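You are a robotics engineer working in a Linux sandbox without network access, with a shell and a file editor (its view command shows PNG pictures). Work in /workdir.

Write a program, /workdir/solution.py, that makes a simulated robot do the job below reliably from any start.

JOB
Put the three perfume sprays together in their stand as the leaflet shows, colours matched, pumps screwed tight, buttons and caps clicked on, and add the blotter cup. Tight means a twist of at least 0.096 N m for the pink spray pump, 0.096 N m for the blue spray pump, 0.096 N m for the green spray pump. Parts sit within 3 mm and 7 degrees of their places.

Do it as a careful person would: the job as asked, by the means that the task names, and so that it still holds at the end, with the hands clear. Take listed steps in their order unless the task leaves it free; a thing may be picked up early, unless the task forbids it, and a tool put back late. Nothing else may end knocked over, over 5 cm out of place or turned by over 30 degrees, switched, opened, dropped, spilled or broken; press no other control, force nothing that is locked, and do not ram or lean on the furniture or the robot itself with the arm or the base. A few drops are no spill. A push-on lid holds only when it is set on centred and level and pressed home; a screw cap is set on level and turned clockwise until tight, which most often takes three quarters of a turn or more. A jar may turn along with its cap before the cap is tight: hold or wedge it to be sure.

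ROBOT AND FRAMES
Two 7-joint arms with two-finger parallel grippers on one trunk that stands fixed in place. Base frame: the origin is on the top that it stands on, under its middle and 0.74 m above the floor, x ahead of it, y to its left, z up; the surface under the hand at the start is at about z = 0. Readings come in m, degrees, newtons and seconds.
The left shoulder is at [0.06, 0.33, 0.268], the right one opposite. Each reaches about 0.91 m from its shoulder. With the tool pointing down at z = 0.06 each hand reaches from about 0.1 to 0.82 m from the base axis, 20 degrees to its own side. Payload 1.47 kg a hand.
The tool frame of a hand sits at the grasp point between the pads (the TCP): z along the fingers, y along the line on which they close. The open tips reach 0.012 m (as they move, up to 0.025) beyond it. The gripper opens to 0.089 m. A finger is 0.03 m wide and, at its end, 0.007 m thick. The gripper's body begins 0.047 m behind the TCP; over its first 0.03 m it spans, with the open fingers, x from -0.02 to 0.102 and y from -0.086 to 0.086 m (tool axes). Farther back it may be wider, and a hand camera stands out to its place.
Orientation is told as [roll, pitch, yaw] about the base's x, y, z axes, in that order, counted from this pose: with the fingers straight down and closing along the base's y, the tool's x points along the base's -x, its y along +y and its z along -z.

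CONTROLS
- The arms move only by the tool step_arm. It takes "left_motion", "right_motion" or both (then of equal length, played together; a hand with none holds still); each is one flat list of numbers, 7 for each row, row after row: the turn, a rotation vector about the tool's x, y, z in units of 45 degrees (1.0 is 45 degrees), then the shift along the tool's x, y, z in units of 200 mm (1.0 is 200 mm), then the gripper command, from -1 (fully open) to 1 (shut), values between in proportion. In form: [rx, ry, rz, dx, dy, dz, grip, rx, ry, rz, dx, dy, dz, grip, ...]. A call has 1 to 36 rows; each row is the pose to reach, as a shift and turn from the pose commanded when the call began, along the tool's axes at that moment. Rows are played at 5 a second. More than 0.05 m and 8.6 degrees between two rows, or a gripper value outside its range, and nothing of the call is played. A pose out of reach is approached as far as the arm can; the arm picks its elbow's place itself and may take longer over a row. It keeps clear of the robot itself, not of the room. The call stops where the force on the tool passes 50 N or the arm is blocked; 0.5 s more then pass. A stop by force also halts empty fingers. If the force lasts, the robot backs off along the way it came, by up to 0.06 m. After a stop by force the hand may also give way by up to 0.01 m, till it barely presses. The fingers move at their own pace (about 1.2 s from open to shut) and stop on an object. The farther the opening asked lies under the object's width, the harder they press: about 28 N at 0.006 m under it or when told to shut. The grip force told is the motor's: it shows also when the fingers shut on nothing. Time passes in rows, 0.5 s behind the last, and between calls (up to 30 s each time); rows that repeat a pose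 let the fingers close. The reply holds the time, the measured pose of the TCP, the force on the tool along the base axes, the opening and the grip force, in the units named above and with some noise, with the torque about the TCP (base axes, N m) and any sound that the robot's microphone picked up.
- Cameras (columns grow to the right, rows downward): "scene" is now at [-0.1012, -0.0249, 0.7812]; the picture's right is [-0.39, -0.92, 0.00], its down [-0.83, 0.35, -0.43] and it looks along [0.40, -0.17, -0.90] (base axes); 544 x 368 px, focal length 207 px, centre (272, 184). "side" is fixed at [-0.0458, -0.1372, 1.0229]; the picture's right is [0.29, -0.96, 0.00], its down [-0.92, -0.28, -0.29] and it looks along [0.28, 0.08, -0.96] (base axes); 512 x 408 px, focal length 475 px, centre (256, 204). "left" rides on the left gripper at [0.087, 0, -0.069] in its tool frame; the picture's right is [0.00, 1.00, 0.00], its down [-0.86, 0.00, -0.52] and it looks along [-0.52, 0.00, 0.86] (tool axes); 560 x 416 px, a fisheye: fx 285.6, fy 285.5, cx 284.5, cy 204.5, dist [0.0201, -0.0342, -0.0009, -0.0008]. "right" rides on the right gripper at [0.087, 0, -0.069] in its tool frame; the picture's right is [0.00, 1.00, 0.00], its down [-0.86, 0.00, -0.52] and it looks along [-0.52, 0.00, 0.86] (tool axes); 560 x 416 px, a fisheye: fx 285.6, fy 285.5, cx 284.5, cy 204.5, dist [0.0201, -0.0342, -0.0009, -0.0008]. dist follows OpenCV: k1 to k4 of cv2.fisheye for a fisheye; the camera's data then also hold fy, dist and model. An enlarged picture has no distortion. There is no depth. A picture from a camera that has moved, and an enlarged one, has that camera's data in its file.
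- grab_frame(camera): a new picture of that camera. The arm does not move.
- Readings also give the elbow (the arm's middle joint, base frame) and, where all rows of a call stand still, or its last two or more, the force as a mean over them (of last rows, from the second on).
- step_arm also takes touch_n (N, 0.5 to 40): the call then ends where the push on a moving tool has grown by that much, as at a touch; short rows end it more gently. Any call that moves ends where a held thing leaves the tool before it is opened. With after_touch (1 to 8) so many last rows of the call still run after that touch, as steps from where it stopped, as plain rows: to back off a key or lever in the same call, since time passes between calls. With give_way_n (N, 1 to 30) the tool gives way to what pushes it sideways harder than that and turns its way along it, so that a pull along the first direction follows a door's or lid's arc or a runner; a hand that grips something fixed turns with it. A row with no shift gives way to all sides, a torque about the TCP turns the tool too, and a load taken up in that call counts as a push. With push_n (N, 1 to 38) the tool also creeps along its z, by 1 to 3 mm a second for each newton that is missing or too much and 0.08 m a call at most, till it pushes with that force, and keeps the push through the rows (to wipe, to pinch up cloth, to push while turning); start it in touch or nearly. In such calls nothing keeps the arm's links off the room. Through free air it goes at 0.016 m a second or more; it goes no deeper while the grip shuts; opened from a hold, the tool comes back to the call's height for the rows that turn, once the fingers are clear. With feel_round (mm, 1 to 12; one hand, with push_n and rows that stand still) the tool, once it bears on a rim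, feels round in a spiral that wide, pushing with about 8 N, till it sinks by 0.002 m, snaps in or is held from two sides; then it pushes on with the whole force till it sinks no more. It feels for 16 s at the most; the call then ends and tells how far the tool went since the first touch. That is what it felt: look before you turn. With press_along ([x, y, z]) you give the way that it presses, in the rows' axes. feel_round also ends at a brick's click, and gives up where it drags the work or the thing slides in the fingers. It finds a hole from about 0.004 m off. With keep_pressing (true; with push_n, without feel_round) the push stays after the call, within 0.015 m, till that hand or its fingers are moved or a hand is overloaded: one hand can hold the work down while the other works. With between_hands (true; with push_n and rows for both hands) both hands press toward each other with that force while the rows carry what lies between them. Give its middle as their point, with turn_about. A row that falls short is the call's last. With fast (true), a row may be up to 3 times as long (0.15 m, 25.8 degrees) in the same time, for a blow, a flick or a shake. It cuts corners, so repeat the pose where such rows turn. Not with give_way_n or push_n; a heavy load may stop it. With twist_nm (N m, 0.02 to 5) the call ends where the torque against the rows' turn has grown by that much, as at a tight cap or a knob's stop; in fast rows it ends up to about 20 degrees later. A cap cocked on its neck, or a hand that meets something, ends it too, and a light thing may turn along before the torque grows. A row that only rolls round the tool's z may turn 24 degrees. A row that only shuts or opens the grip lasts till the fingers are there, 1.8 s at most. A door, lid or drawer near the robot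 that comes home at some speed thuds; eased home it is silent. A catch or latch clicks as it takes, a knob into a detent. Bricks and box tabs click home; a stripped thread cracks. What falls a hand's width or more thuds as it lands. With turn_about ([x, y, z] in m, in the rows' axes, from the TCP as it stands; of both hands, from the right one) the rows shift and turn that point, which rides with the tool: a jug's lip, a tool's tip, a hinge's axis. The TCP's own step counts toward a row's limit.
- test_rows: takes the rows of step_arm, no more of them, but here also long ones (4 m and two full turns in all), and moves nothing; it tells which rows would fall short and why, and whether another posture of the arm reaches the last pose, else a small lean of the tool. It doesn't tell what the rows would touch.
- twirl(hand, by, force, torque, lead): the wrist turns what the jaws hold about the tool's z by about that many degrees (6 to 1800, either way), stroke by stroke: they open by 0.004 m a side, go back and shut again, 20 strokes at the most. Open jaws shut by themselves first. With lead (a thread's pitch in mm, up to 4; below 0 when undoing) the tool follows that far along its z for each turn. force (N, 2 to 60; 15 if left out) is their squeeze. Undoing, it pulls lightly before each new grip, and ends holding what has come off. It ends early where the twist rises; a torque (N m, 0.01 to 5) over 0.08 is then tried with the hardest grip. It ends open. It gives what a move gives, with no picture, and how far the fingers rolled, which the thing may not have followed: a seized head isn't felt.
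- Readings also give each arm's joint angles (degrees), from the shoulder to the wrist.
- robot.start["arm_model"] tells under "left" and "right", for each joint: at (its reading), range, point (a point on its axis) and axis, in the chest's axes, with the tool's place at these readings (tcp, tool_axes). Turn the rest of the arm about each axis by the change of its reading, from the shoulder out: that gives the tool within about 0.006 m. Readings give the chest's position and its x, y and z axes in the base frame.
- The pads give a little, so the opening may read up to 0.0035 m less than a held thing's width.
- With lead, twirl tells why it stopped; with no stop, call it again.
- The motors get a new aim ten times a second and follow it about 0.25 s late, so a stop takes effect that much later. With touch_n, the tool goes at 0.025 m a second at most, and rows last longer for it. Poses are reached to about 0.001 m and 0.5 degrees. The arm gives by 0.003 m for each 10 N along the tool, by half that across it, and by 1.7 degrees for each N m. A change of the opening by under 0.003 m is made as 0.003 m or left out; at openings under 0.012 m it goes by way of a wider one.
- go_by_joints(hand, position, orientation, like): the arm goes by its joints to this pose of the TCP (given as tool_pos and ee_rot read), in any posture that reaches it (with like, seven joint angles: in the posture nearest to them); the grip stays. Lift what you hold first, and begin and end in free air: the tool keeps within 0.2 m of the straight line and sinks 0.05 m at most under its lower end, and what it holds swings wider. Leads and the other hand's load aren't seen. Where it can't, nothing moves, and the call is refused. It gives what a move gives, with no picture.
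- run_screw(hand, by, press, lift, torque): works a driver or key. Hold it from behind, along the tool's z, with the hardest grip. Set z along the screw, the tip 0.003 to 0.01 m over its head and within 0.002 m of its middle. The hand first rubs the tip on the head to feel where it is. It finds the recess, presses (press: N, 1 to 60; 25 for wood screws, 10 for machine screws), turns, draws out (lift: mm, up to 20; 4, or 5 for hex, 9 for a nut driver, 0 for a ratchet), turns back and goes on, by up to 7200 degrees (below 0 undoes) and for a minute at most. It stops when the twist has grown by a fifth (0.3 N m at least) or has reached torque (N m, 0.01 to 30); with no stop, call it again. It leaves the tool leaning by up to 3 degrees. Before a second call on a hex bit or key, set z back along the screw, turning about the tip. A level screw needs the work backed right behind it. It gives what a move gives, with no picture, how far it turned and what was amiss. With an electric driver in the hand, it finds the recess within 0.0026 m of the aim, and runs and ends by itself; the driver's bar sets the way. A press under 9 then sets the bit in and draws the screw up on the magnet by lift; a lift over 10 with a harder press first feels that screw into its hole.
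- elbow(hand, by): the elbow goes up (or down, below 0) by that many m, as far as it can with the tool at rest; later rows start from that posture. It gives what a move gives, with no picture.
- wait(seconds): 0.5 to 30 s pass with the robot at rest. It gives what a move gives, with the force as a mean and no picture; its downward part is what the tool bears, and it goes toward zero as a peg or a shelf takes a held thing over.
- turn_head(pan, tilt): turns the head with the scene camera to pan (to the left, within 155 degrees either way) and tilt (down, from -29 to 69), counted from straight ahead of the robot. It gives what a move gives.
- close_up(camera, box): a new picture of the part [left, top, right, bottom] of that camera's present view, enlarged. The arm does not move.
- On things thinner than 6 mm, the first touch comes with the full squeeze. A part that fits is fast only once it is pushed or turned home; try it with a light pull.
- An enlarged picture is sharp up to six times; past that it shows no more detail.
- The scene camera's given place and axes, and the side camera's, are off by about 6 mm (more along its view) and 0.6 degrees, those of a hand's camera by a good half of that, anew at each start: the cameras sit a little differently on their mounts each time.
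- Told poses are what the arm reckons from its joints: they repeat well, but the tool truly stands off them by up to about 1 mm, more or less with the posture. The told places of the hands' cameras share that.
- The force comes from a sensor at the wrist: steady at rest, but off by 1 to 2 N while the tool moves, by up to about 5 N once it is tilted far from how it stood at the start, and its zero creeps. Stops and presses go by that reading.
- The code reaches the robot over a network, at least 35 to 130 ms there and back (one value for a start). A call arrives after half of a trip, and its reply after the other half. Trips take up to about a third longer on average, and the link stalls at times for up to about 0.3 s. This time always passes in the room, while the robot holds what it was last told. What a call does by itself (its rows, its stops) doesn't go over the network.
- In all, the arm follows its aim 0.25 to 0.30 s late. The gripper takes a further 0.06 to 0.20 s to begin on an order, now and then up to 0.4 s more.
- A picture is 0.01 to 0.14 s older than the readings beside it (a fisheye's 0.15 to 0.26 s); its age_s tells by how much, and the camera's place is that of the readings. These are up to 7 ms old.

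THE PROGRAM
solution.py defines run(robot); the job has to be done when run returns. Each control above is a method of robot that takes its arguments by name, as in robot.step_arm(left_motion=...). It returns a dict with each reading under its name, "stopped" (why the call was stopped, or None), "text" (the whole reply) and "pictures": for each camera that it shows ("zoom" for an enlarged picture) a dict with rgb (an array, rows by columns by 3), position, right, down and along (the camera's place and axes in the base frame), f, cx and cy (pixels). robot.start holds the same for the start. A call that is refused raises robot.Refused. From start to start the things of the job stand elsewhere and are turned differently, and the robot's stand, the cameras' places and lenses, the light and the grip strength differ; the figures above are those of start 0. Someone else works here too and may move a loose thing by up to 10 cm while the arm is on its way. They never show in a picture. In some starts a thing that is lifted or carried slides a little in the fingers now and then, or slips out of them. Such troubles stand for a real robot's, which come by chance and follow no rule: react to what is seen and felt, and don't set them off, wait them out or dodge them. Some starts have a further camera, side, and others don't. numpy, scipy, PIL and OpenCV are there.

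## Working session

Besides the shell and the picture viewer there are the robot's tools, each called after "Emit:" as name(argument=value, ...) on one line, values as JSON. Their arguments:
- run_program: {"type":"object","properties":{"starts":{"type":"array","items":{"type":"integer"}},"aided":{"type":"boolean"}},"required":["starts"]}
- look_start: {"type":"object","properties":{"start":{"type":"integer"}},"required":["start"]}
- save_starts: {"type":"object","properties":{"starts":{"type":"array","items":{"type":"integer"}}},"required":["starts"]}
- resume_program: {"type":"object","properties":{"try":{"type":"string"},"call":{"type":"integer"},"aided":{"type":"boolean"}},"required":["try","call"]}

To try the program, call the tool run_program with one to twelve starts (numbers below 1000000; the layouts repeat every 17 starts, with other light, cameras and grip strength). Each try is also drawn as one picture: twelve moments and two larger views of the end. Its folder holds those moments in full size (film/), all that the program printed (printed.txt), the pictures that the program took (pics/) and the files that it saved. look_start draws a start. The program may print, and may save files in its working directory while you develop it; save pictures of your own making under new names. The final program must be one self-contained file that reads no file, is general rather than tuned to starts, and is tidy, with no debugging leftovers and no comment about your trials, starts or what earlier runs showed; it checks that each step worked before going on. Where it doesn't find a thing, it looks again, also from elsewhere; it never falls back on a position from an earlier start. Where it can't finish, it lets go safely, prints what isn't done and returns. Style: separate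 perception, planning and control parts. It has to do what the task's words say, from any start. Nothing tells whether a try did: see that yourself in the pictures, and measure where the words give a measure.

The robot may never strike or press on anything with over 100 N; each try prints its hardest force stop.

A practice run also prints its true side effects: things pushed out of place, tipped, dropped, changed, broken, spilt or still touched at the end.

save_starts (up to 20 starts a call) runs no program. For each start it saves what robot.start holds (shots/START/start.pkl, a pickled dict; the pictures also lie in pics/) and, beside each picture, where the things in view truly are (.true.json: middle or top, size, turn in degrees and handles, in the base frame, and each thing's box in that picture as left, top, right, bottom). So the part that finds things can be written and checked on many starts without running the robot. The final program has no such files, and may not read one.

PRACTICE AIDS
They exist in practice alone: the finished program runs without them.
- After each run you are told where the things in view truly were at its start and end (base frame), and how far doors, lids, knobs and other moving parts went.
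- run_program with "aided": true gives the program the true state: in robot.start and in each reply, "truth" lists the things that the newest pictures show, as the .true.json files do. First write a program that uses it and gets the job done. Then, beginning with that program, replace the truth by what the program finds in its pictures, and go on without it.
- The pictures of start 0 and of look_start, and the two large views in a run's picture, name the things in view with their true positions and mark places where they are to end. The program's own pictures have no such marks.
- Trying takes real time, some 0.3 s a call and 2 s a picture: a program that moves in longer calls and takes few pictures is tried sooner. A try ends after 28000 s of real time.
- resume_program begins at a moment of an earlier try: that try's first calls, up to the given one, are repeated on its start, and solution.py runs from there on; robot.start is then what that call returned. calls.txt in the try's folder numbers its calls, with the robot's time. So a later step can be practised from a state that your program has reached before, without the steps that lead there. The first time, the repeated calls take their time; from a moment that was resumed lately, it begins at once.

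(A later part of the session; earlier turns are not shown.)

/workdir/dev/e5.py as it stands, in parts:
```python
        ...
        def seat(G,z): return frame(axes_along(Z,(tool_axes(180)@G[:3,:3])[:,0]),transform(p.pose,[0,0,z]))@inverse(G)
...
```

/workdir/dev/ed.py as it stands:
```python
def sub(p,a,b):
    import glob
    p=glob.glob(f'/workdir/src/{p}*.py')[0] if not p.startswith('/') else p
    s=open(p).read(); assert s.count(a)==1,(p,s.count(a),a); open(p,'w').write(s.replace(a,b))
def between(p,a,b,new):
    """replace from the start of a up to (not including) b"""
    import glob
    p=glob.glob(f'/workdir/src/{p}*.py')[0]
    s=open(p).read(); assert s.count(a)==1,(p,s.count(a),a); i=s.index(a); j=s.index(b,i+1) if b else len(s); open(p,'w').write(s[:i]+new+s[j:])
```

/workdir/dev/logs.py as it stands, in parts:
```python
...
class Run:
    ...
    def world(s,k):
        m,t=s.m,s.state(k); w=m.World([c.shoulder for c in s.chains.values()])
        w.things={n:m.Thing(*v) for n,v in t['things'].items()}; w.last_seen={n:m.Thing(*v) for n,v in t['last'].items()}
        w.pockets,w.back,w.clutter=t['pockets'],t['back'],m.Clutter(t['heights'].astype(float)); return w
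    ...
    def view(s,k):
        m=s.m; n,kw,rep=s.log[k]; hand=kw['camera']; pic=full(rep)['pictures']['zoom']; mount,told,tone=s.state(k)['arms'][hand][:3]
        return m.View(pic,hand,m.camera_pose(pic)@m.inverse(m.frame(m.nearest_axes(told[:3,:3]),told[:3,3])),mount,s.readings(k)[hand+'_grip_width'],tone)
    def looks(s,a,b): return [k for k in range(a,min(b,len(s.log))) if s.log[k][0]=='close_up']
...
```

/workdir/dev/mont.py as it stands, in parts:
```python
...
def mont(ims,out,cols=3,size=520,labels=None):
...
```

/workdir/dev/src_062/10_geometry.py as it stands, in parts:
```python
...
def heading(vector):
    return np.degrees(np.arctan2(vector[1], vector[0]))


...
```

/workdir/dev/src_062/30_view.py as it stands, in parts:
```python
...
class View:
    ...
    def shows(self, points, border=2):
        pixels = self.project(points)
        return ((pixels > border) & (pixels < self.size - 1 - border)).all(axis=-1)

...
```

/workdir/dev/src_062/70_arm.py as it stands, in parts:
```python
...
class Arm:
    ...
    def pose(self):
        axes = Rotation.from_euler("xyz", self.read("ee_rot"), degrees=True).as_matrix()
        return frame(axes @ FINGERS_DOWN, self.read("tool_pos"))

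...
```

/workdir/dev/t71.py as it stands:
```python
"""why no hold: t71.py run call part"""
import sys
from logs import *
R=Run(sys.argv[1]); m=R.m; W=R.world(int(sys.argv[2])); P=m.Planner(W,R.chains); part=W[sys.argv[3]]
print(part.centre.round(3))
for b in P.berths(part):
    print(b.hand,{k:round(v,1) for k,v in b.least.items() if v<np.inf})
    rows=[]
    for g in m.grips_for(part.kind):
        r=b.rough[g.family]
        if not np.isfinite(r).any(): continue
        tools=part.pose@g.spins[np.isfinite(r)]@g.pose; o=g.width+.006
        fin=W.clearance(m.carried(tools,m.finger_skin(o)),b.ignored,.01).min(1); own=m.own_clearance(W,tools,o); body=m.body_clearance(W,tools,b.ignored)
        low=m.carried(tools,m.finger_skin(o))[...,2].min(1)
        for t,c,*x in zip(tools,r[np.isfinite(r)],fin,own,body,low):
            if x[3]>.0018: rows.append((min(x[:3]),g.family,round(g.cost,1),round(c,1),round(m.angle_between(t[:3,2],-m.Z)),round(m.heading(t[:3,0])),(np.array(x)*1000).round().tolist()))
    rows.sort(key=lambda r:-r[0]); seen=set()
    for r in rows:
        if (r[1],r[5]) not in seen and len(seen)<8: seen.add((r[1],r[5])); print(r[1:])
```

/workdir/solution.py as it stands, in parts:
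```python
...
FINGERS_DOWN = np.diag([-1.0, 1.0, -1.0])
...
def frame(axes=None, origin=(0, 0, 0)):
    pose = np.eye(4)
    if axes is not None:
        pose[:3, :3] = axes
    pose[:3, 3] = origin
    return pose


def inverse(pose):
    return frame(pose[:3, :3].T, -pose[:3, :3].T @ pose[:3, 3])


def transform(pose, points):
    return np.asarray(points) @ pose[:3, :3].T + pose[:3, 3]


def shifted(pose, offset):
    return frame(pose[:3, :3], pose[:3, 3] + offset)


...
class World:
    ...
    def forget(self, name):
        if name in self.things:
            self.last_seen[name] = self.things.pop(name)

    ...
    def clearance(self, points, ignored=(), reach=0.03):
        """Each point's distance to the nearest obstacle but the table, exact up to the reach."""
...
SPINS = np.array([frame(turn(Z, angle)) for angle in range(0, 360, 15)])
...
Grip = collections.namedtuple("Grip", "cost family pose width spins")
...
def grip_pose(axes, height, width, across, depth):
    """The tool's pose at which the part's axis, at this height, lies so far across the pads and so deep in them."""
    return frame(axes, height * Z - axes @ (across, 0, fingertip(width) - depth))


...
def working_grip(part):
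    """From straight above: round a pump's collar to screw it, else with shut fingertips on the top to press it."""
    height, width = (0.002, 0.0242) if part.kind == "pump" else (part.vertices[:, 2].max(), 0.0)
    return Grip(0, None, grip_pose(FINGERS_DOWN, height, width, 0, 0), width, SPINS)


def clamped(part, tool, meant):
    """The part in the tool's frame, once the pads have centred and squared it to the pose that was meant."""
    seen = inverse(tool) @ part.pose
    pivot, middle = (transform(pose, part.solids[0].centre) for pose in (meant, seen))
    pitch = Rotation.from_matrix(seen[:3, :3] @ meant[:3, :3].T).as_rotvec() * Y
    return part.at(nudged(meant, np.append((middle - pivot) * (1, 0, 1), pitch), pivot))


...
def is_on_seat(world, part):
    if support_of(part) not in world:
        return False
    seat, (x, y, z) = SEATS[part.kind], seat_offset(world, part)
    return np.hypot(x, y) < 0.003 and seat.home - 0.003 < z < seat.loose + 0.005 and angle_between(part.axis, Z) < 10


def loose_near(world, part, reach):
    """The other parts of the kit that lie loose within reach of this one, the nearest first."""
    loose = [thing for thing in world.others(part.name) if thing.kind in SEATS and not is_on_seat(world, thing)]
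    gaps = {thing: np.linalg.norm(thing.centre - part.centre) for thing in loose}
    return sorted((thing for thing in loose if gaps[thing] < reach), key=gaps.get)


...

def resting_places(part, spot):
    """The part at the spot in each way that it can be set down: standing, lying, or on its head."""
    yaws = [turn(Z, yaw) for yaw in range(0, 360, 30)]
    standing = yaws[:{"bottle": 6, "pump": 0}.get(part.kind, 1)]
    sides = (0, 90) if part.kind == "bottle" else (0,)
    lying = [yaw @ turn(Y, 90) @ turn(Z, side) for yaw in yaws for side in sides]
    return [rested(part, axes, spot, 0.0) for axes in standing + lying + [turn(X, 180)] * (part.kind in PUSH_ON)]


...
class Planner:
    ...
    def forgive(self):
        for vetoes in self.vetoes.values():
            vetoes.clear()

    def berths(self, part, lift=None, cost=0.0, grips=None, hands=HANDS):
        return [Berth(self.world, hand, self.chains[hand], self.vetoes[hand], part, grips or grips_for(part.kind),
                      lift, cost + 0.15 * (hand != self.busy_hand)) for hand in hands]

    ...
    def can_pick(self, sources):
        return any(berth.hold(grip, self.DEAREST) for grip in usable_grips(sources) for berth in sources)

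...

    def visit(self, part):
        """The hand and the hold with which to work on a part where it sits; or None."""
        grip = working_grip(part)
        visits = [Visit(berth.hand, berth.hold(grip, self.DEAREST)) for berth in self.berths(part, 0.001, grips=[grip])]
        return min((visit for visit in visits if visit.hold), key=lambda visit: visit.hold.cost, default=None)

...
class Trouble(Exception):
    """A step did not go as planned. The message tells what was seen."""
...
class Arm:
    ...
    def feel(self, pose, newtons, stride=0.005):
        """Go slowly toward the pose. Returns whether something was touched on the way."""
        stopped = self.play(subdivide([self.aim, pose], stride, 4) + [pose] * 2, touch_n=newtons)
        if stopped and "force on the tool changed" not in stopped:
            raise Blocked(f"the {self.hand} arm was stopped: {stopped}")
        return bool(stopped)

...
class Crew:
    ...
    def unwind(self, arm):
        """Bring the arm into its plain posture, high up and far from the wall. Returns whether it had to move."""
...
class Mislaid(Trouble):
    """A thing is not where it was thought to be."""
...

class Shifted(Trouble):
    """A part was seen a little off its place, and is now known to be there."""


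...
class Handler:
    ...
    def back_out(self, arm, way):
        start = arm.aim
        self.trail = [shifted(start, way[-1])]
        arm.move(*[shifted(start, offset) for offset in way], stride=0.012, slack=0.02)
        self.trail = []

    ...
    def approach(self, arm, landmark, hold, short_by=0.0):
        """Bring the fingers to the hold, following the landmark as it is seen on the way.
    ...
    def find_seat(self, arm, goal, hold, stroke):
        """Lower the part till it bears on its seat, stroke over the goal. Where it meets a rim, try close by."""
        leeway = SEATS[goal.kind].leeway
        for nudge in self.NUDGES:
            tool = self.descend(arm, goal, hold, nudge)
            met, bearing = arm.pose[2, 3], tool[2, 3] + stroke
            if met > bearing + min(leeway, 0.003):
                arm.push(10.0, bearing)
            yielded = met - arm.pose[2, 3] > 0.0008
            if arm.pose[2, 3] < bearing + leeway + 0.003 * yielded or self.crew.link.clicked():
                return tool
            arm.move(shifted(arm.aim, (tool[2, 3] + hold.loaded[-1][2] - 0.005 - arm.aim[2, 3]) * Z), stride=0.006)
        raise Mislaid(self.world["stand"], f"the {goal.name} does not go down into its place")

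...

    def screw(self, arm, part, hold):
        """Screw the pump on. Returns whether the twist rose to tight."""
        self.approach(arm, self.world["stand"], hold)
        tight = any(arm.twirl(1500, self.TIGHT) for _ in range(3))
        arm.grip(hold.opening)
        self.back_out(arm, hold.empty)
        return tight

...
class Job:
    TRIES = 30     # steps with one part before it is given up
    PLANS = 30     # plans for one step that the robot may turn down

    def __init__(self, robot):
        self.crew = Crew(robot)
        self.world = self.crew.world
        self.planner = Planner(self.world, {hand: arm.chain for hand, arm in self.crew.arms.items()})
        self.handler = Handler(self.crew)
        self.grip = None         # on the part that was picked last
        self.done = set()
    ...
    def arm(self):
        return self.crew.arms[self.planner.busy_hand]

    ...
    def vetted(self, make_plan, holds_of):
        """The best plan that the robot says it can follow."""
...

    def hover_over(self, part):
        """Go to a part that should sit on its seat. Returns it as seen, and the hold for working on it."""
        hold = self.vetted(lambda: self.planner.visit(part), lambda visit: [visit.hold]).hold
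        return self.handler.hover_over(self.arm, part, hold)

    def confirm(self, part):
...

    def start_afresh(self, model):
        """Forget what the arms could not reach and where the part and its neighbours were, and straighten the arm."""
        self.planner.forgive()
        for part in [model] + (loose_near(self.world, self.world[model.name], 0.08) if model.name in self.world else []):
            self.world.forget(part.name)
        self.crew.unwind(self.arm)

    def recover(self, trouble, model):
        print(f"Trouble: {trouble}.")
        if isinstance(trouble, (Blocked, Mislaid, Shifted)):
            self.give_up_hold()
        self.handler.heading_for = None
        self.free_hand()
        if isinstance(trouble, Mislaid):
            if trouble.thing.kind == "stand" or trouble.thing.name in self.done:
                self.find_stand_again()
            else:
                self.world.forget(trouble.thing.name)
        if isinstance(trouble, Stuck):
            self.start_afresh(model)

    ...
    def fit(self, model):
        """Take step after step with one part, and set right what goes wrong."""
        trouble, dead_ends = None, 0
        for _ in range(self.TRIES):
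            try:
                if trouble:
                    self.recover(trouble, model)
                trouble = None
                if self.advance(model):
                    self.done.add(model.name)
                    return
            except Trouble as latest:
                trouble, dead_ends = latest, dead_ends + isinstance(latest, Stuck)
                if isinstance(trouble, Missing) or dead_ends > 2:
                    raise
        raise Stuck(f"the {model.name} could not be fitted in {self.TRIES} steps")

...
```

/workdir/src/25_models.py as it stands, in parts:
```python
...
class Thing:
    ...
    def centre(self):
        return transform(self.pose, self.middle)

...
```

```bash
cd /workdir && export PYTHONPATH=dev:$PYTHONPATH OMP_NUM_THREADS=1 && python3 dev/t71.py 062_start327 735 'blue pump'; cat > dev/t104.py <<'EOF'
from logs import *; from mont import mont
R=Run('062_start327'); m=R.m; W=R.world(735); p=W['blue pump']; print([(n,t.centre.round(3).tolist()) for n,t in W.things.items()], m.heading(W['stand'].pose[:3,0]))
ims=[];lab=[]
for k in R.looks(740,792):
    v=R.view(k)
    if v.shows(p.centre,60) and (v.f>400 or len(ims)<2): ims.append(v.rgb[...,::-1]); lab.append(str(k))
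mont(ims[:6],'/workdir/dev/a.png',3,440,lab)
EOF
python3 dev/t104.py
```

```text
[0.319 0.043 0.018]
left {(4, 0): np.float64(0.5), (4, 1): np.float64(5.6), (2, 4): np.float64(0.2), (2, 18): np.float64(0.2), (2, 2): np.float64(1.9), (2, 8): np.float64(2.3), (2, 20): np.float64(0.3), (2, 1): np.float64(2.7), (2, 21): np.float64(0.6), (2, 3): np.float64(0.1), (2, 19): np.float64(0.2), (2, 23): np.float64(2.6), (2, 5): np.float64(0.5), (2, 17): np.float64(1.1), (2, 7): np.float64(1.6), (3, 5): np.float64(0.5), (3, 17): np.float64(1.1), (2, 6): np.float64(0.9), (2, 16): np.float64(1.9), (3, 6): np.float64(0.9), (3, 7): np.float64(1.8), (3, 4): np.float64(0.2), (3, 18): np.float64(0.3), (1, 7): np.float64(1.7), (1, 5): np.float64(0.5), (1, 17): np.float64(1.1), (0, 22): np.float64(1.1), (0, 7): np.float64(1.7), (0, 3): np.float64(0.0), (0, 19): np.float64(0.2), (0, 1): np.float64(2.8), (0, 21): np.float64(0.6), (0, 2): np.float64(1.9), (0, 20): np.float64(0.3), (0, 5): np.float64(0.5), (0, 17): np.float64(1.1), (0, 4): np.float64(0.2), (0, 6): np.float64(0.9), (0, 16): np.float64(1.9), (0, 18): np.float64(0.3)}
((2, 4), np.float64(5.4), np.float64(0.2), 18, -114, [-0.0, 267.0, 31.0, 22.0])
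((2, 18), np.float64(5.4), np.float64(0.3), 18, 66, [-0.0, 267.0, 31.0, 22.0])
((2, 5), np.float64(4.7), np.float64(0.6), 39, -110, [-0.0, 273.0, 12.0, 14.0])
((2, 17), np.float64(4.7), np.float64(1.5), 39, 70, [-0.0, 273.0, 26.0, 14.0])
((2, 4), np.float64(5.4), np.float64(0.2), 12, -110, [-1.0, 256.0, 21.0, 25.0])
((2, 18), np.float64(5.4), np.float64(0.2), 12, 70, [-1.0, 256.0, 21.0, 25.0])
((2, 4), np.float64(5.1), np.float64(0.4), 30, -118, [-1.0, 277.0, 10.0, 16.0])
((2, 18), np.float64(5.1), np.float64(0.7), 30, 62, [-1.0, 277.0, 27.0, 16.0])
right {(4, 0): np.float64(0.4), (4, 1): np.float64(0.5), (2, 4): np.float64(1.2), (2, 18): np.float64(0.2), (2, 22): np.float64(3.5), (2, 2): np.float64(2.4), (2, 20): np.float64(0.4), (2, 1): np.float64(3.5), (2, 21): np.float64(0.7), (2, 3): np.float64(0.8), (2, 19): np.float64(0.2), (2, 5): np.float64(3.3), (2, 17): np.float64(1.0), (3, 17): np.float64(1.0), (2, 16): np.float64(1.8), (3, 4): np.float64(1.5), (3, 18): np.float64(0.2), (1, 17): np.float64(1.0), (0, 22): np.float64(1.2), (0, 3): np.float64(0.8), (0, 19): np.float64(0.2), (0, 1): np.float64(3.6), (0, 21): np.float64(0.6), (0, 2): np.float64(2.3), (0, 20): np.float64(0.3), (0, 17): np.float64(1.0), (0, 4): np.float64(1.3), (0, 16): np.float64(1.8), (0, 18): np.float64(0.2)}
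((2, 18), np.float64(5.4), np.float64(0.4), 18, 66, [-0.0, 267.0, 31.0, 22.0])
((2, 5), np.float64(4.7), np.float64(3.3), 39, -110, [-0.0, 273.0, 12.0, 14.0])
((2, 17), np.float64(4.7), np.float64(1.5), 39, 70, [-0.0, 273.0, 26.0, 14.0])
((2, 18), np.float64(5.4), np.float64(0.2), 12, 70, [-1.0, 256.0, 21.0, 25.0])
((2, 4), np.float64(5.1), np.float64(1.2), 30, -118, [-1.0, 277.0, 10.0, 16.0])
((2, 18), np.float64(5.1), np.float64(0.7), 30, 62, [-1.0, 277.0, 27.0, 16.0])
((2, 19), np.float64(5.1), np.float64(0.2), 3, 70, [-2.0, 255.0, 19.0, 25.0])
((2, 3), np.float64(5.2), np.float64(0.9), 14, -118, [-2.0, 266.0, 10.0, 21.0])
[('stand', [0.281, -0.001, 0.014]), ('holder', [0.263, -0.235, 0.025]), ('green button', [0.374, -0.031, 0.006]), ('green cap', [0.184, -0.016, 0.013]), ('pink cap', [0.28, 0.355, 0.013]), ('cup', [0.12, -0.13, 0.041]), ('blue button', [0.037, -0.17, 0.006]), ('green pump', [0.177, -0.284, 0.012]), ('blue cap', [0.318, 0.265, 0.013]), ('pink bottle', [0.305, -0.091, 0.042]), ('blue bottle', [0.289, -0.031, 0.042]), ('green bottle', [0.273, 0.028, 0.042]), ('pink pump', [0.305, -0.091, 0.061]), ('blue pump', [0.319, 0.043, 0.018])] 105.05583173807469
```

View /workdir/dev/a.png

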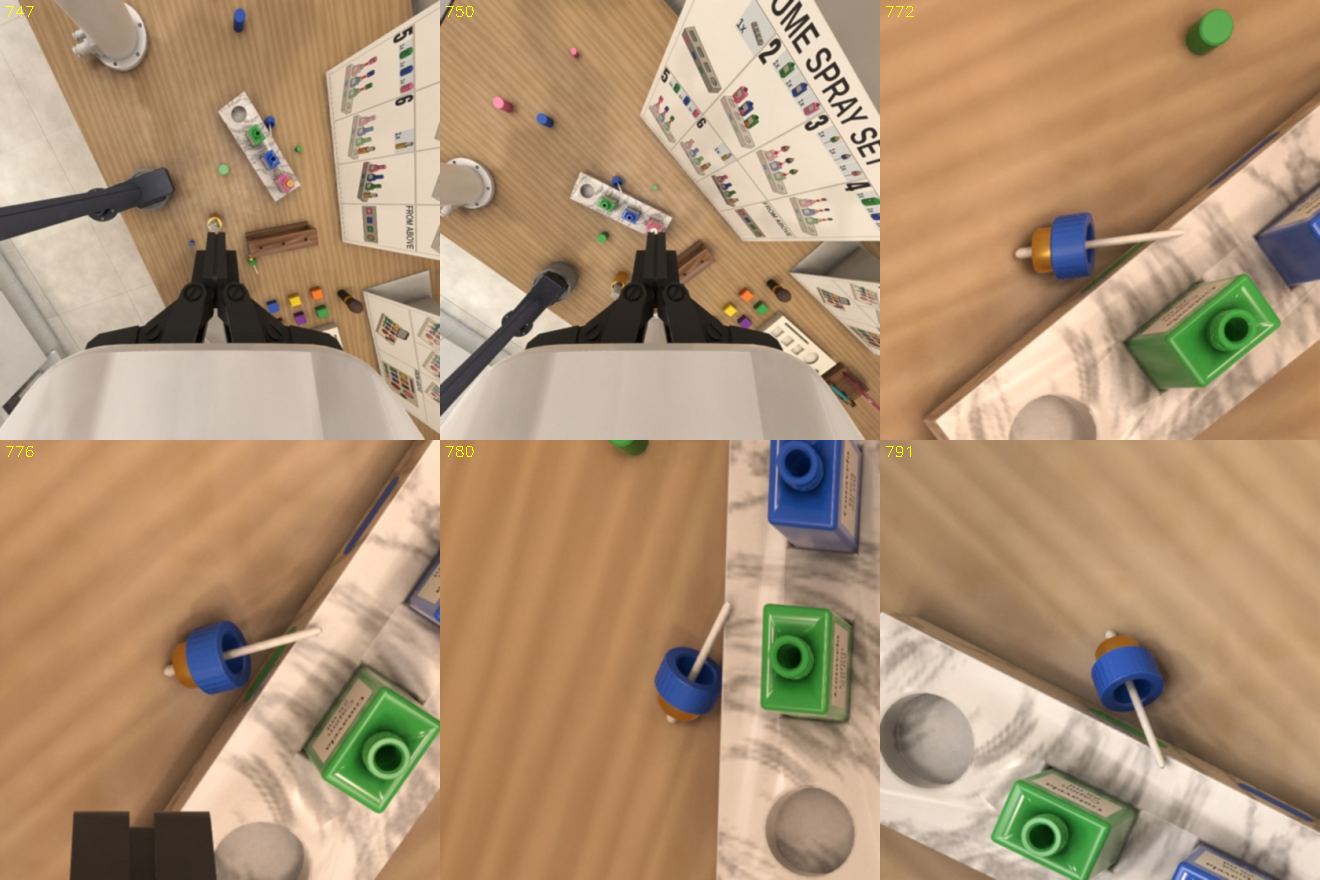

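```bash
cd /workdir && cat src/70_arm.py; cat dev/resume.py dev/exp_stress.py dev/build.py; cat dev/spy.py
```

```text
# ----------------------------------------------------------------------------
# Control: one arm with its gripper and camera
# ----------------------------------------------------------------------------

class Trouble(Exception):
    """A step did not go as planned. The message tells what was seen."""


class Blocked(Trouble):
    """An arm did not get to where it was sent."""


class Dropped(Trouble):
    """A part has left the fingers."""


class Link:
    """Calls the robot, and keeps its latest readings and what it heard."""

    def __init__(self, robot):
        self.robot = robot
        self.readings = robot.start
        self.sounds = []

    def call(self, control, **arguments):
        try:
            reply = getattr(self.robot, control)(**arguments)
        except self.robot.Refused as refusal:
            raise Blocked(f"{control} was refused: {refusal}") from refusal
        if "left_tool_pos" in reply:
            self.readings = reply
        self.sounds += [line for line in reply["text"].splitlines() if line.startswith("heard")]
        return reply

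    def clicked(self):
        return any("snap" in sound or "click" in sound for sound in self.sounds)


class Arm:
    ROWS_PER_CALL = 20
    GIVE = 0.0005      # metres by which the arm yields to each newton
    OUTWARD = 0.42     # a push downward also drives the hand away from the shoulder, by this share

    def __init__(self, link, hand):
        self.link, self.hand = link, hand
        self.chain = Chain(link.robot.start, hand)
        self.lens = link.robot.start["pictures"][hand]
        self.aim = self.pose
        self.asked_opening = self.opening
        self.told_mounts = [inverse(self.pose) @ camera_pose(self.lens)]
        self.mount = self.told_mounts[0]
        self.table_tone = None

    def read(self, name):
        return np.array(self.link.readings[f"{self.hand}_{name}"], float)

    @property
    def pose(self):
        axes = Rotation.from_euler("xyz", self.read("ee_rot"), degrees=True).as_matrix()
        return frame(axes @ FINGERS_DOWN, self.read("tool_pos"))

    @property
    def joints(self):
        return np.radians(self.read("joint angles"))

    @property
    def opening(self):
        return float(self.read("grip_width"))

    @property
    def force(self):
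        return self.read("mean force" if f"{self.hand}_mean force" in self.link.readings else "ft_force")

    def rows(self, poses):
        steps = inverse(self.aim) @ np.array(poses)
        turns = Rotation.from_matrix(steps[:, :3, :3]).as_rotvec(degrees=True)
        for before, after in zip(turns, turns[1:]):
            if np.linalg.norm(after - before) > 180:
                after -= 360 * unit(after)
        rows = np.column_stack([turns / 45, steps[:, :3, 3] / 0.2,
                                np.full(len(poses), np.clip(1 - 2 * self.asked_opening / FULL_OPENING, -1, 1))])
        return {f"{self.hand}_motion": rows.ravel().tolist()}

    def play(self, poses, **guards):
        """Send the poses as rows. Returns why the robot stopped short, or None."""
        for first in range(0, len(poses), self.ROWS_PER_CALL):
            batch = poses[first:first + self.ROWS_PER_CALL]
            stopped = self.link.call("step_arm", **self.rows(batch), **guards)["stopped"]
            self.aim = self.pose if stopped else batch[-1]
            if stopped and "left the tool" in stopped:
                raise Dropped(f"the part slipped out of the {self.hand} hand")
            if stopped:
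                return stopped
        return None

    def move(self, *poses, stride=0.04, slack=0.004):
        """Go through free air, and come to rest at the last pose, or within the slack of it."""
        stopped = self.play(subdivide([self.aim, *poses], stride, 8) + [poses[-1]] * 2)
        distance, angle = gap_between(self.pose, poses[-1])
        self.aim = blend(self.aim, self.pose, 1.0 if distance > 0.004 or angle > 2.5 else 0.5)
        if stopped or distance > slack or angle > 625 * slack:
            raise Blocked(f"the {self.hand} arm fell short of a pose ({stopped or 'no stop was told'})")

    def settle(self, pose):
        """Go to a pose close by, and correct till it is met closely."""
        for _ in range(3):
            self.move(pose, stride=0.01)
            distance, angle = gap_between(self.pose, pose)
            if distance < 0.0006 and angle < 0.6:
                return

    def feel(self, pose, newtons, stride=0.005):
        """Go slowly toward the pose. Returns whether something was touched on the way."""
        stopped = self.play(subdivide([self.aim, pose], stride, 4) + [pose] * 2, touch_n=newtons)
        if stopped and "force on the tool changed" not in stopped:
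            raise Blocked(f"the {self.hand} arm was stopped: {stopped}")
        return bool(stopped)

    def push(self, newtons, floor, until=lambda: False):
        """Push straight down with up to this force, the TCP going no lower than floor, then ease off."""
        start = self.pose[:3, 3]
        inward = unit((self.chain.shoulder - start) * (1, 1, 0))
        self.play([self.aim] * 2)
        zero, force, correction, hardest = self.force, np.zeros(3), np.zeros(3), 0.0
        for _ in range(40):
            sink = np.clip((newtons - force[2]) * self.GIVE * 1.2, 0.001, 0.0025)
            step = correction - sink * Z + inward * sink * self.OUTWARD * (force[2] > 1 or newtons > 15)
            stopped = self.play([shifted(self.aim, step)] * 3)
            force = self.force - zero
            hardest = max(hardest, force[2])
            if stopped or hardest >= newtons or self.pose[2, 3] <= floor or until():
                break
            drift = (self.pose[:3, 3] - start) * (0.7 if newtons > 15 else 0)
            correction = (0.7 * self.GIVE * force - drift) * (1, 1, 0)
        reached = self.pose
        self.play([blend(self.aim, reached, share) for share in (0.35, 0.7, 1, 1, 1)])
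        return hardest

    def grip(self, opening):
        self.asked_opening = opening
        self.play([self.aim] * 2)
        return self.opening

    def reaches(self, route, *last):
        """The robot's own word on whether it can follow the route and go on to the last poses."""
        poses = [route[k] for k in np.unique(np.linspace(0, len(route) - 1, 32).round().astype(int))] + list(last)
        return "every row is in reach" in self.link.call("test_rows", **self.rows(poses))["text"]

    def take_posture(self, pose, joints=None):
        """Go to the pose with the joints near the given ones, or with the elbow plainly up."""
        joints = self.chain.solve([pose])[0][0] if joints is None else joints
        angles = Rotation.from_matrix(pose[:3, :3] @ FINGERS_DOWN).as_euler("xyz", degrees=True)
        stopped = self.link.call("go_by_joints", hand=self.hand, position=pose[:3, 3].tolist(),
                                 orientation=angles.tolist(), like=np.degrees(joints).tolist())["stopped"]
        self.aim = self.pose
        if stopped:
            raise Blocked(f"the {self.hand} arm was stopped: {stopped}")

    def twirl(self, degrees, torque):
        """Screw in what lies between the fingers. Returns whether the torque was reached."""
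        reply = self.link.call("twirl", hand=self.hand, by=degrees, force=20, torque=torque, lead=THREAD_PITCH * 1000)
        self.aim, self.asked_opening = self.pose, self.opening
        return "rose to the torque" in (reply["stopped"] or "")

    def look(self, point=None, radius=None):
        """A close-up of a ball round the point, or with no point the widest square picture."""
        middle, half = np.array([self.lens["cx"], self.lens["cy"]]), np.inf
        size = np.array(self.lens["rgb"].shape[1::-1])
        if point is not None:
            local = transform(inverse(self.pose @ self.mount), point)
            middle = middle + self.lens["f"] * np.radians(angle_between(local, Z)) * unit(local[:2])
            half = self.lens["f"] * radius / np.linalg.norm(local)
        half = np.clip(half, 45, size.min() / 2)
        middle = np.clip(middle, half, size - half)
        box = np.concatenate([middle - half, middle + half]).round().astype(int).tolist()
        picture = self.link.call("close_up", camera=self.hand, box=box)["pictures"]["zoom"]
        self.told_mounts.append(inverse(self.pose) @ camera_pose(picture))
        told = np.median(self.told_mounts, axis=0)
        tool = camera_pose(picture) @ inverse(frame(nearest_axes(told[:3, :3]), told[:3, 3]))
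        return View(picture, self.hand, tool, self.mount, self.opening, self.table_tone)

    def calibrate(self):
        """Find the camera's true place from its view of the fingers. Returns whether that worked."""
        self.table_tone = self.table_tone or self.look().table
        views = []
        for opening in (0.085, 0.05, 0.02):
            self.grip(opening)
            views.append(self.look(transform(self.pose, 0.01 * Z), 0.016 + opening / 2))
        mount, agreement = fit_mount(views, self.told_mounts[-1])
        self.grip(0.0)
        if agreement > 0.4:
            self.mount = mount
        return agreement > 0.4
"""resume.py first-folder folder call [extra.py ...] : builds a solution.py that restores the state saved at that call"""
import sys,pickle,base64,zlib,subprocess
from logs import *
first,folder,k=sys.argv[1],sys.argv[2],int(sys.argv[3]); start=full(read(first)[0][2]); S=states(folder)
if k not in S: sys.exit(f'no state at {k}; there are {list(S)}')
start={**start,'truth':None,'pictures':{h:{**start['pictures'][h],'rgb':np.zeros_like(start['pictures'][h]['rgb'])} for h in ('left','right')}}
open('/workdir/dev/_state.py','w').write(f"\nimport pickle,base64,zlib\n_RESUME=pickle.loads(zlib.decompress(base64.b64decode({base64.b64encode(zlib.compress(pickle.dumps((start,S[k])))).decode()!r})))\n")
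subprocess.run(['python3','/workdir/dev/build.py','/workdir/dev/spy.py','/workdir/dev/_state.py',*sys.argv[4:]])

# ---- dev stress: let parts fall on their way; on some layouts, falsify the stand's place ----
_S={}
def _rng():
    if 'r' not in _S:
        _S['r']=np.random.default_rng(int(abs(_L.log[0][2]['left_tool_pos'][0])*1e4)+_SEED)
        _S['drop']=[kit_parts()[k].name for k in _S['r'].choice(13,5,replace=False)]
        c=_J[0].world['stand'].centre; _S['move']=_MOVE and (abs(c[1]+.069)<.003 or abs(c[1]+.010)<.003)
        if _S['move']: _S['drop']=[]
        print('STRESS',_S)
    return _S['r']
_SEED=1; _MOVE=True
_travel=Crew.travel
def _tv(s,arm,goal):
    h=s.held.get(arm.hand)
    if h and _rng() and h.name in _S['drop']:
        _S['drop'].remove(h.name); poses=s.route(arm,goal)
        if arm.reaches(poses):
            P=subdivide([arm.aim,*poses],0.04,8); k=int(_rng().integers(0,max(len(P)-3,1)))
            if k: arm.play(P[:k])
            arm.asked_opening=arm.opening+0.008; arm.play(P[k:k+3]); print('STRESS drop',h.name,arm.pose[:3,3].round(3))
            raise Dropped('stress drop')
    return _travel(s,arm,goal)
Crew.travel=_tv
def _falsify(job,dx,dy,yaw):
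    w=job.world; st=w['stand']; T=st.pose@frame(turn(Z,yaw),(dx,dy,0))@inverse(st.pose)
    for t in [t for t in w.others() if t.kind in SEATS and is_on_seat(w,t)]+[st]: w.put(t.at(T@t.pose))
    print('STRESS falsified stand',dx,dy,yaw)
_FA={'blue bottle':(.022,0,0),'blue pump':(-.02,0,0),'pink button':(0,.02,4),'blue cap':(.03,0,0)}
def _f0(s,m):
    if _rng() and _S['move'] and m.name in _FA: _falsify(s,*_FA.pop(m.name))
_wrap(Job,'fit',None,_f0)
def _f1(s,p):
    if _S['move'] and p.name=='green pump' and not _S.get('g'): _S['g']=1; _falsify(s,.02,.015,0); p.pose=s.world[p.name].pose
_wrap(Job,'fasten',None,_f1)
"""build.py [final] [extra.py ...]"""
import sys,glob
a=sys.argv[1:]; final='final' in a
fs=sorted(glob.glob('/workdir/src/*.py'))+[x for x in a if x!='final']+([] if final else ['/workdir/dev/hook.py'])
open('/workdir/solution.py','w').write(''.join(open(f).read() for f in fs))


# ---- dev spying (truth comparisons in aided runs) ----
_Arm_feel,_Arm_push=Arm.feel,Arm.push
_N={'marble perfume stand':'stand','pump holder':'holder','blotter cup':'cup'}
def _truth():
    for n,k,r in _L.log[::-1][:3]:
        if isinstance(r,dict) and r.get('truth'): return {_N.get(t['name'],t['name'].replace(' spray','').replace(' perfume','')):t for t in r['truth']}
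    return {}
def _mm(v): return str((np.asarray(v)*1000).round(1).tolist()).replace(' ','')
def _lev(arm):
    y=unit(arm.pose[:3,1]*(1,1,0)); return np.column_stack([np.cross(y,-Z),y,Z])
def _wrap(cls,name,after=None,before=None):
    f=getattr(cls,name)
    def g(s,*a,**k):
        if before: before(s,*a,**k)
        r=f(s,*a,**k)
        if after: after(r,s,*a,**k)
        return r
    setattr(cls,name,g)
def _desc(h): return f"c{h.cost:.1f} tilt{angle_between(h.tool[:3,2],-Z):.0f} cam{heading(h.tool[:3,0]):.0f} o{h.opening*1000:.0f} e{len(h.empty)} l{len(h.loaded)}"
def _tr(r,s,p):
    if not r: return
    g=r.grip; c=transform(inverse(g.pose),p.solids[0].centre)
    print('PLAN',p.name,r.hand,f"{r.cost:.1f} fam{g.family[0]}/{g.family[1]*15-165} w{g.width*1000:.0f} u{c[0]*1000:.0f} v{(fingertip(g.width)-c[2])*1000:.0f} to{r.goal.pose[:3,3].round(3)} |",_desc(r.pick),'|',_desc(r.place),'t',_L.log[-1][2].get('t'))
_wrap(Planner,'transfer',_tr)
_ft=fit_thing
def fit_thing(*a,**k):
    global _F
    r=_ft(*a,**k); _F=(globals().get('_F',[])+[r])[-3:]; return r
def _me(r,s,arm,thing,views,**k):
    t=_truth().get(thing.name)
    print('  meas',thing.name,f'a{_F[-2].agreement:.2f}/{_F[-2].samples}',t and _mm((r.centre-t['centre'])@_lev(arm)))
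_wrap(Handler,'measure',_me)
def _ch0(s,arm,*a,**k):
    global _B0
    _B0=s.crew.held[arm.hand]
def _ch(r,s,arm,*a,**k):
    h=s.crew.held[arm.hand]; t=_truth().get(h.name); L=_lev(arm); b=h.at(arm.pose@h.pose); o=h.at(arm.pose@_B0.pose)
    ch=gap_between(b.pose,o.pose)
    print('  hold',f'w{arm.opening*1000:.1f}',f'CHANGED {_mm((b.centre-o.centre)@L)} {ch[1]:.1f}' if ch[0]>1e-5 else '',t and f"truth-belief {_mm((t['centre']-b.centre)@L)} tilt {t.get('tilt',0)} vs {angle_between(b.axis,Z):.0f}")
_wrap(Handler,'check_hold',_ch,_ch0)
def _st(r,arm,tool):
    job=_J[0]; T=_truth(); h=job.crew.held.get(arm.hand)
    if not h: return
    t=T.get(h.name); sup=T.get(support_of(h))
    if t and sup and h.at(tool@h.pose).axis[2]>.9 and job.world['stand'].distance(tool[:3,3]*(1,1,0))<.01:
        c=np.array(sup['centre'])
        if sup is T.get('stand'):
            x=turn(Z,sup['yaw'])[:,0]; c=c+x*np.sign(x@job.world['stand'].pose[:3,0])*job.world.pockets.get(h.colour,CUP_POCKET)
        print('  AIM error',_mm(((t['centre']+tool[:3,3]-arm.pose[:3,3]-c)@_lev(arm))[:2]))
_wrap(Arm,'settle',None,lambda arm,tool:_st(None,arm,tool))
_J=[]
_wrap(Job,'__init__',lambda r,s,robot:_J.insert(0,s))
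def _fe(r,s,pose,n,stride=None):
    if r or stride: print('  feel',r,'short by',_mm((s.pose[:3,3]-pose[:3,3])@_lev(s)),'F',(s.force@_lev(s)).round(1))
_wrap(Arm,'feel',_fe)
_wrap(Arm,'push',lambda r,s,n,fl,*a: print('  push',n,round(r,1),'over floor',_mm(s.pose[2,3]-fl),*[x[7:] for x in s.link.sounds]))
_wrap(Arm,'twirl',lambda r,s,*a: print('  twirl',r,_L.log[-1][2]['text'].splitlines()[0][:150]))
def _in(r,s,arm,p):
    t=_truth().get(p.name); print('  insp',p.name,' '.join(f'{f.agreement:.2f}' for f in _F),_mm(seat_offset(s.world,r)-Z*SEATS[p.kind].home),t and f"err {_mm(r.centre-t['centre'])}")
_wrap(Handler,'inspect',_in)
_wrap(Crew,"first_out_of_reach",lambda r,s,arm,h: r and print("  VETO",[x is r for x in h],_L.log[-1][2]["text"].split("(")[-1][:70]))
_wrap(Planner,'visit',lambda r,s,p: r and print('VISIT',p.name,r.hand,_desc(r.hold)))
_wrap(Crew,'unwind',None,lambda s,arm: print('  UNWIND',arm.hand,_L.log[-1][2]['text'].splitlines()[0][:120]))
def _fa(r,s,m):
    t=[t for n,k,x in _L.log[-60:] if isinstance(x,dict) for t in x.get('truth') or [] if t['name'].replace(' spray','').replace(' perfume','').replace('blotter ','')==m.name]
    print('REFOUND',m.name,r.centre.round(3),r.axis.round(2),t and (t[-1]['centre'],t[-1].get('tilt')))
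_wrap(Job,'find_again',_fa)
```

```bash
cd /workdir && export PYTHONPATH=dev:$PYTHONPATH OMP_NUM_THREADS=1 && python3 - <<'EOF'
from ed import *
sub('60','''def clamped(part''','''def dragging_grip(part):
    """From straight above, with shut fingertips on the part, however it lies."""
    body = transform(part.pose, part.solids[0].vertices)
    top = frame(origin=(*body[:, :2].mean(axis=0), body[:, 2].max()))
    return Grip(0, None, grip_pose(FINGERS_DOWN, 0, 0, 0, 0), 0.0, inverse(part.pose) @ top @ SPINS)


def clamped(part''')
sub('65','''def resting_places(part''','''def roomiest_way(world, part):
    """The short level move that takes the part farthest from what stands round it."""
    skin = transform(part.pose, part.solids[0].skin(0.004))
    return max(0.025 * SPINS[:, :3, 0], key=lambda way: sum(
        world.clearance(skin + share * way, (part.name,)).min() for share in (0.3, 0.6, 1)))


def resting_places(part''')
sub('65','''    def visit(self, part):
        """The hand and the hold with which to work on a part where it sits; or None."""
        grip = working_grip(part)
''','''    def visit(self, part, grip):
        """The hand and the hold with which to work on a part where it sits; or None."""
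''')
sub('80','''    def screw(self, arm''','''    def drag(self, arm, part, hold, way):
        """Draw the part over the table under shut fingertips."""
        self.approach(arm, part, hold, 0.005)
        self.world.forget(part.name)
        arm.feel(shifted(arm.aim, -0.012 * Z), 3.0, 0.002)
        arm.feel(shifted(arm.aim, way), 3 * self.TOUCH, 0.003)
        self.back_out(arm, [0.06 * Z])

    def screw(self, arm''')
sub('90','''    def hover_over(self, part):
        """Go to a part that should sit on its seat. Returns it as seen, and the hold for working on it."""
        hold = self.vetted(lambda: self.planner.visit(part), lambda visit: [visit.hold]).hold
        return self.handler.hover_over(self.arm, part, hold)
''','''    def hold_on(self, part, grip):
        return self.vetted(lambda: self.planner.visit(part, grip), lambda visit: [visit.hold]).hold

    def hover_over(self, part):
        """Go to a part that should sit on its seat. Returns it as seen, and the hold for working on it."""
        hold = self.hold_on(part, working_grip(part))
        return self.handler.hover_over(self.arm, part, hold)
''')
between('90','    def start_afresh','    def recover','''    def draw_free(self, part):
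        """Drag a loose part into the open if no grip can get at it."""
        if not is_on_seat(self.world, part) and not self.planner.can_pick(self.planner.berths(part)):
            with contextlib.suppress(Stuck):
                hold = self.hold_on(part, dragging_grip(part))
                self.handler.drag(self.arm, part, hold, roomiest_way(self.world, part))

    def start_afresh(self, model):
        """Forget what the arms could not reach and where the part and its neighbours were, and straighten the arm."""
        self.planner.forgive()
        if model.name in self.world:
            part = self.world[model.name]
            self.draw_free(part)
            for thing in [part] + loose_near(self.world, part, 0.08):
                self.world.forget(thing.name)
        self.crew.unwind(self.arm)

''')
sub('90','''                trouble, dead_ends = latest, dead_ends + isinstance(latest, Stuck)
                if isinstance(trouble, Missing) or dead_ends > 2:
''','''                trouble, dead_ends = latest, dead_ends + isinstance(latest, (Stuck, Jammed))
                if isinstance(trouble, Missing) or dead_ends > self.DEAD_ENDS:
''')
sub('90','''    PLANS = 30 ''','''    DEAD_ENDS = 4  # of these, steps that may end with no plan or with the part jammed
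    PLANS = 30 ''')
sub('80','''class Shifted(Trouble)''','''class Jammed(Mislaid):
    """A part does not go onto its seat, wherever it is tried."""


class Shifted(Trouble)''')
sub('80','raise Mislaid(self.world["stand"], f"the {goal.name} does not go down','raise Jammed(self.world["stand"], f"the {goal.name} does not go down')
sub('/workdir/dev/spy.py',"lambda r,s,p: r and print('VISIT'","lambda r,s,p,g: r and print('VISIT'")
EOF
cat > dev/exp_until.py <<'EOF'

# ---- dev: stop after one part is fitted ----
_fit0=Job.fit
def _fit1(s,m):
    _fit0(s,m); raise Trouble('dev stop')
Job.fit=_fit1
EOF
cat dev/hook.py; python3 dev/resume.py 062_start327 062_start327 735 dev/exp_until.py; ls -la solution.py
```

```text
# ---- dev logging ----
import pickle as _pk, time as _tm, traceback as _tb
def _light(r):
    if not isinstance(r, dict) or not r.get("pictures"): return r
    enc = lambda rgb: cv2.imencode(".jpg", np.asarray(rgb)[..., ::-1], [cv2.IMWRITE_JPEG_QUALITY, 93, cv2.IMWRITE_JPEG_SAMPLING_FACTOR, cv2.IMWRITE_JPEG_SAMPLING_FACTOR_444])[1].tobytes()
    return {**r, "pictures": {k: {**p, "rgb": enc(p["rgb"])} for k, p in r["pictures"].items()}}
class _Logged:
    def __init__(s, robot):
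        s._r = robot; s.start = robot.start; s.Refused = robot.Refused; s.log = []; s.spent = {}; s.f = open("calls.pkl", "wb")
        s.add("start", {}, robot.start)
    def add(s, name, kw, r):
        _pk.dump((name, kw, _light(r)), s.f); s.f.flush()
        s.log.append((name, kw, {k: v for k, v in r.items() if k != "pictures"} if isinstance(r, dict) else r))
    def __getattr__(s, name):
        f = getattr(s._r, name)
        def call(**kw):
            t = _tm.time()
            try: r = f(**kw)
            except s.Refused as e:
                s.add(name, kw, str(e)); raise
            finally: s.spent[name] = s.spent.get(name, 0) + _tm.time() - t
            s.add(name, kw, r); return r
        return call
def _state(job):
    w = job.world; pack = lambda d: {k: (p.kind, p.colour, p.pose) for k, p in d.items()}
    return dict(things=pack(w.things), last=pack(w.last_seen), held=pack(job.crew.held), pockets=w.pockets, back=w.back, heights=w.clutter.heights.astype(np.float16),
                arms={h: (a.mount, np.median(a.told_mounts, axis=0), a.table_tone, a.aim, a.asked_opening) for h, a in job.crew.arms.items()},
                done=set(job.done), busy=job.planner.busy_hand, set_downs=dict(job.planner.set_downs))
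def _restore(job, s):
    w = job.world; unpack = lambda d: {k: Thing(*v) for k, v in d.items()}
    w.things, w.last_seen, w.pockets, w.back, w.clutter = unpack(s["things"]), unpack(s["last"]), s["pockets"], s["back"], Clutter(s["heights"].astype(float))
    job.crew.held.update(unpack(s["held"])); job.done = set(s["done"]); job.planner.busy_hand = s["busy"]; job.planner.set_downs.update(s["set_downs"])
    for h, a in job.crew.arms.items():
        a.mount, told, a.table_tone, a.aim, a.asked_opening = s["arms"][h]; a.told_mounts = [told] * 9
_advance = Job.advance
def _ckpt(job):
    import gzip
    with gzip.open("states.pkl.gz", "ab") as f: _pk.dump((len(_L.log) - 1, _state(job)), f)
def _adv(job, model):
    _ckpt(job); return _advance(job, model)
Job.advance = _adv
_run = run
def run(robot):
    global _L, print
    _L = _Logged(robot); t = _tm.time()
    import builtins, resource
    print = lambda *a: builtins.print(f"[{len(_L.log)-1}]", *a, file=_out, flush=True)
    _out = open("dev.txt", "w")
    try:
        if "_RESUME" in globals():
            start, state = _RESUME; now = _L.start; _L.start = start
            job = Job(_L); job.crew.link.readings = now if "left_tool_pos" in now else _L.wait(seconds=0.5); _restore(job, state); job.take_stock = lambda: None
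            globals().get("experiment", Job.do)(job)
        else: _run(_L)
    except Exception: print("CRASH", *_tb.format_exc().splitlines()[-7:])
    finally:
        print("real s", round(_tm.time() - t), "cpu", round(_tm.process_time()), "MB", resource.getrusage(0).ru_maxrss // 1000, {k: round(v) for k, v in _L.spent.items()}); _out.close()
-rw-r--r-- 1 agent agent 158406 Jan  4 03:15 solution.py
```

```bash
cd /workdir && export PYTHONPATH=dev:$PYTHONPATH OMP_NUM_THREADS=1 && python3 - <<'EOF'
from ed import *
sub('/workdir/dev/hook.py','''            t = _tm.time()
            try: r = f(**kw)''','''            t = _tm.time()
            if len(s.log) > globals().get("_MAXCALLS", 2200): raise RuntimeError("dev call limit")
            try: r = f(**kw)''')
EOF
echo "_MAXCALLS=450" >> dev/exp_until.py; python3 dev/resume.py 062_start327 062_start327 735 dev/exp_until.py; python3 -m py_compile solution.py
```

```text
(no output)
```

Emit:
resume_program(try="062_start327", call=735, aided=true)

```text
start 327: the program ran to its end; ended at 1510 s after 144 calls; force stops 0; side effects: none; picture: runs/063_start327/film.png
truly, at the start (base frame, m): marble perfume stand middle [0.281, -0.002, 0.014], turned 105.0 degrees; pink perfume bottle middle [0.246, 0.167, 0.031], turned 106.0 degrees; blue perfume bottle middle [0.151, 0.149, 0.031], turned -41.0 degrees; green perfume bottle middle [0.304, 0.2, 0.031], turned -38.0 degrees; blotter cup middle [0.12, -0.13, 0.042], turned 5.0 degrees; pink spray pump middle [0.378, -0.18, 0.012], turned 92.0 degrees; pink spray button middle [0.372, 0.094, 0.007], turned 9.0 degrees; pink spray cap middle [0.28, 0.355, 0.014], turned -171.0 degrees; blue spray pump middle [0.357, -0.31, 0.012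], turned 127.0 degrees; blue spray button middle [0.037, -0.169, 0.007], turned -126.0 degrees; blue spray cap middle [0.317, 0.265, 0.014], turned 178.0 degrees; green spray pump middle [0.177, -0.283, 0.012], turned 94.0 degrees; green spray button middle [0.374, -0.03, 0.007], turned -17.0 degrees; green spray cap middle [0.183, -0.015, 0.014], turned 2.0 degrees; perfume spray leaflet middle [0.548, -0.109, 0.133], turned -97.0 degrees; pump holder middle [0.263, -0.234, 0.025], turned -98.0 degrees
truly, at the end (base frame, m): marble perfume stand middle [0.281, -0.002, 0.014], turned 105.0 degrees; pink perfume bottle middle [0.305, -0.092, 0.043], turned 104.0 degrees; blue perfume bottle middle [0.289, -0.031, 0.043], turned 106.0 degrees; green perfume bottle middle [0.273, 0.029, 0.043], turned 105.0 degrees; blotter cup middle [0.12, -0.13, 0.042], turned 5.0 degrees; pink spray pump middle [0.305, -0.092, 0.062], turned 155.0 degrees; pink spray button middle [0.373, 0.099, 0.007], turned 11.0 degrees; pink spray cap middle [0.28, 0.355, 0.014], turned -171.0 degrees; blue spray pump middle [0.289, -0.031, 0.062], turned 172.0 degrees; blue spray button middle [0.037, -0.169, 0.007], turned -126.0 degrees; blue spray cap middle [0.317, 0.265, 0.014], turned 178.0 degrees; green spray pump middle [0.177, -0.283, 0.012], turned 94.0 degrees; green spray button middle [0.374, -0.03, 0.007], turned -17.0 degrees; green spray cap middle [0.183, -0.015, 0.014], turned 2.0 degrees; pump holder middle [0.263, -0.234, 0.025], turned -98.0 degrees; perfume spray leaflet middle [0.548, -0.109, 0.133], turned -97.0 degrees
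```

```bash
cd /workdir; cut -c1-200 runs/063_start327/dev.txt
```

```text
[0] Trouble: no safe way to do the next step was found.
[1] Trouble: the left arm fell short of a pose (no stop was told).
[2] Trouble: no safe way to do the next step was found.
[3] VISIT blue pump left c0.0 tilt0 cam-75 o0 e1 l1
[9] Trouble: the blue pump is not seen where it was.
[66] REFOUND blue pump [0.383 0.074 0.012] [-0.82  0.57  0.  ] ([0.383, 0.074, 0.011], 87)
[66] PLAN blue pump left 2.5 fam0/-75 w24 u-12 v9 to[0.481 0.3   0.012] | c0.8 tilt15 cam-35 o38 e1 l1 | c0.2 tilt15 cam-0 o38 e1 l1 t None
[79]   meas blue pump a0.95/179 [-0.1,-0.2,1.1]
[81]   meas blue pump a0.95/169 [-0.2,-0.1,1.1]
[83]   meas blue pump a0.88/162 [-0.1,-0.1,1.1]
[85]   hold w24.1  truth-belief [-0.3,-0.2,-0.8] tilt 87 vs 90
[87]   hold w24.1  truth-belief [-0.0,-0.3,-0.3] tilt 87 vs 90
[91]   hold w24.1  truth-belief [-0.1,-0.1,-0.5] tilt 87 vs 90
[93]   feel False short by [0.2,-0.5,0.8] F [ 0.1 -0.3  1.3]
[95] PLAN blue pump right 4.6 fam0/-30 w24 u-6 v3 to[ 0.289 -0.031  0.07 ] | c2.0 tilt60 cam-0 o38 e1 l1 | c1.2 tilt30 cam45 o38 e1 l1 t 1343.3
[106]   meas blue pump a0.92/184 [1.3,1.3,1.1]
[108]   meas blue pump a0.93/185 [1.4,1.4,1.1]
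[110]   meas blue pump a0.87/187 [1.5,1.3,1.1]
[112]   hold w24.1  truth-belief [-1.6,-1.8,-0.7] tilt 87 vs 90
[114]   hold w24.1  truth-belief [-1.3,-1.0,-0.7] tilt 87 vs 90
[120]   meas stand a0.99/126 [0.3,0.8,-0.0]
[122]   meas stand a0.99/123 [0.2,0.8,-0.0]
[123]   hold w24.1  truth-belief [-1.3,-1.3,-0.5] tilt 3 vs 0
[123]   AIM error [-1.1,-0.4]
[125]   feel True short by [0.6,-0.1,1.5] F [0.6 1.  2.8]
[128]   insp blue pump 0.53 1.00 0.99 [0.0,0.0,7.0] err [0.1,0.6,0.4]
[128] VISIT blue pump right c0.2 tilt0 cam45 o38 e1 l1
[132]   insp blue pump 0.96 0.99 1.00 [0.0,0.0,6.5] err [0.1,0.6,-0.1]
[135]   meas stand a0.98/134 [0.2,0.7,-0.0]
[137]   meas stand a0.95/115 [0.3,0.7,-0.0]
[139]   meas stand a0.95/112 [0.3,0.7,-0.0]
[140]   twirl False t: 1482.7
[141]   twirl True t: 1506.5
[144]   insp blue pump 1.00 1.00 0.99 [0.0,0.0,0.5] err [0.1,-0.4,-0.1]
[144] CRASH   File "solution.py", line 2480, in do     self.fit(model)     ~~~~~~~~^^^^^^^   File "solution.py", line 2580, in _fit1     _fit0(s,m); raise Trouble('dev stop')                 ^^^^^^^^^
[144] real s 659 cpu 96 MB 198 {'step_arm': 270, 'test_rows': 63, 'close_up': 34, 'go_by_joints': 31, 'twirl': 168}
```

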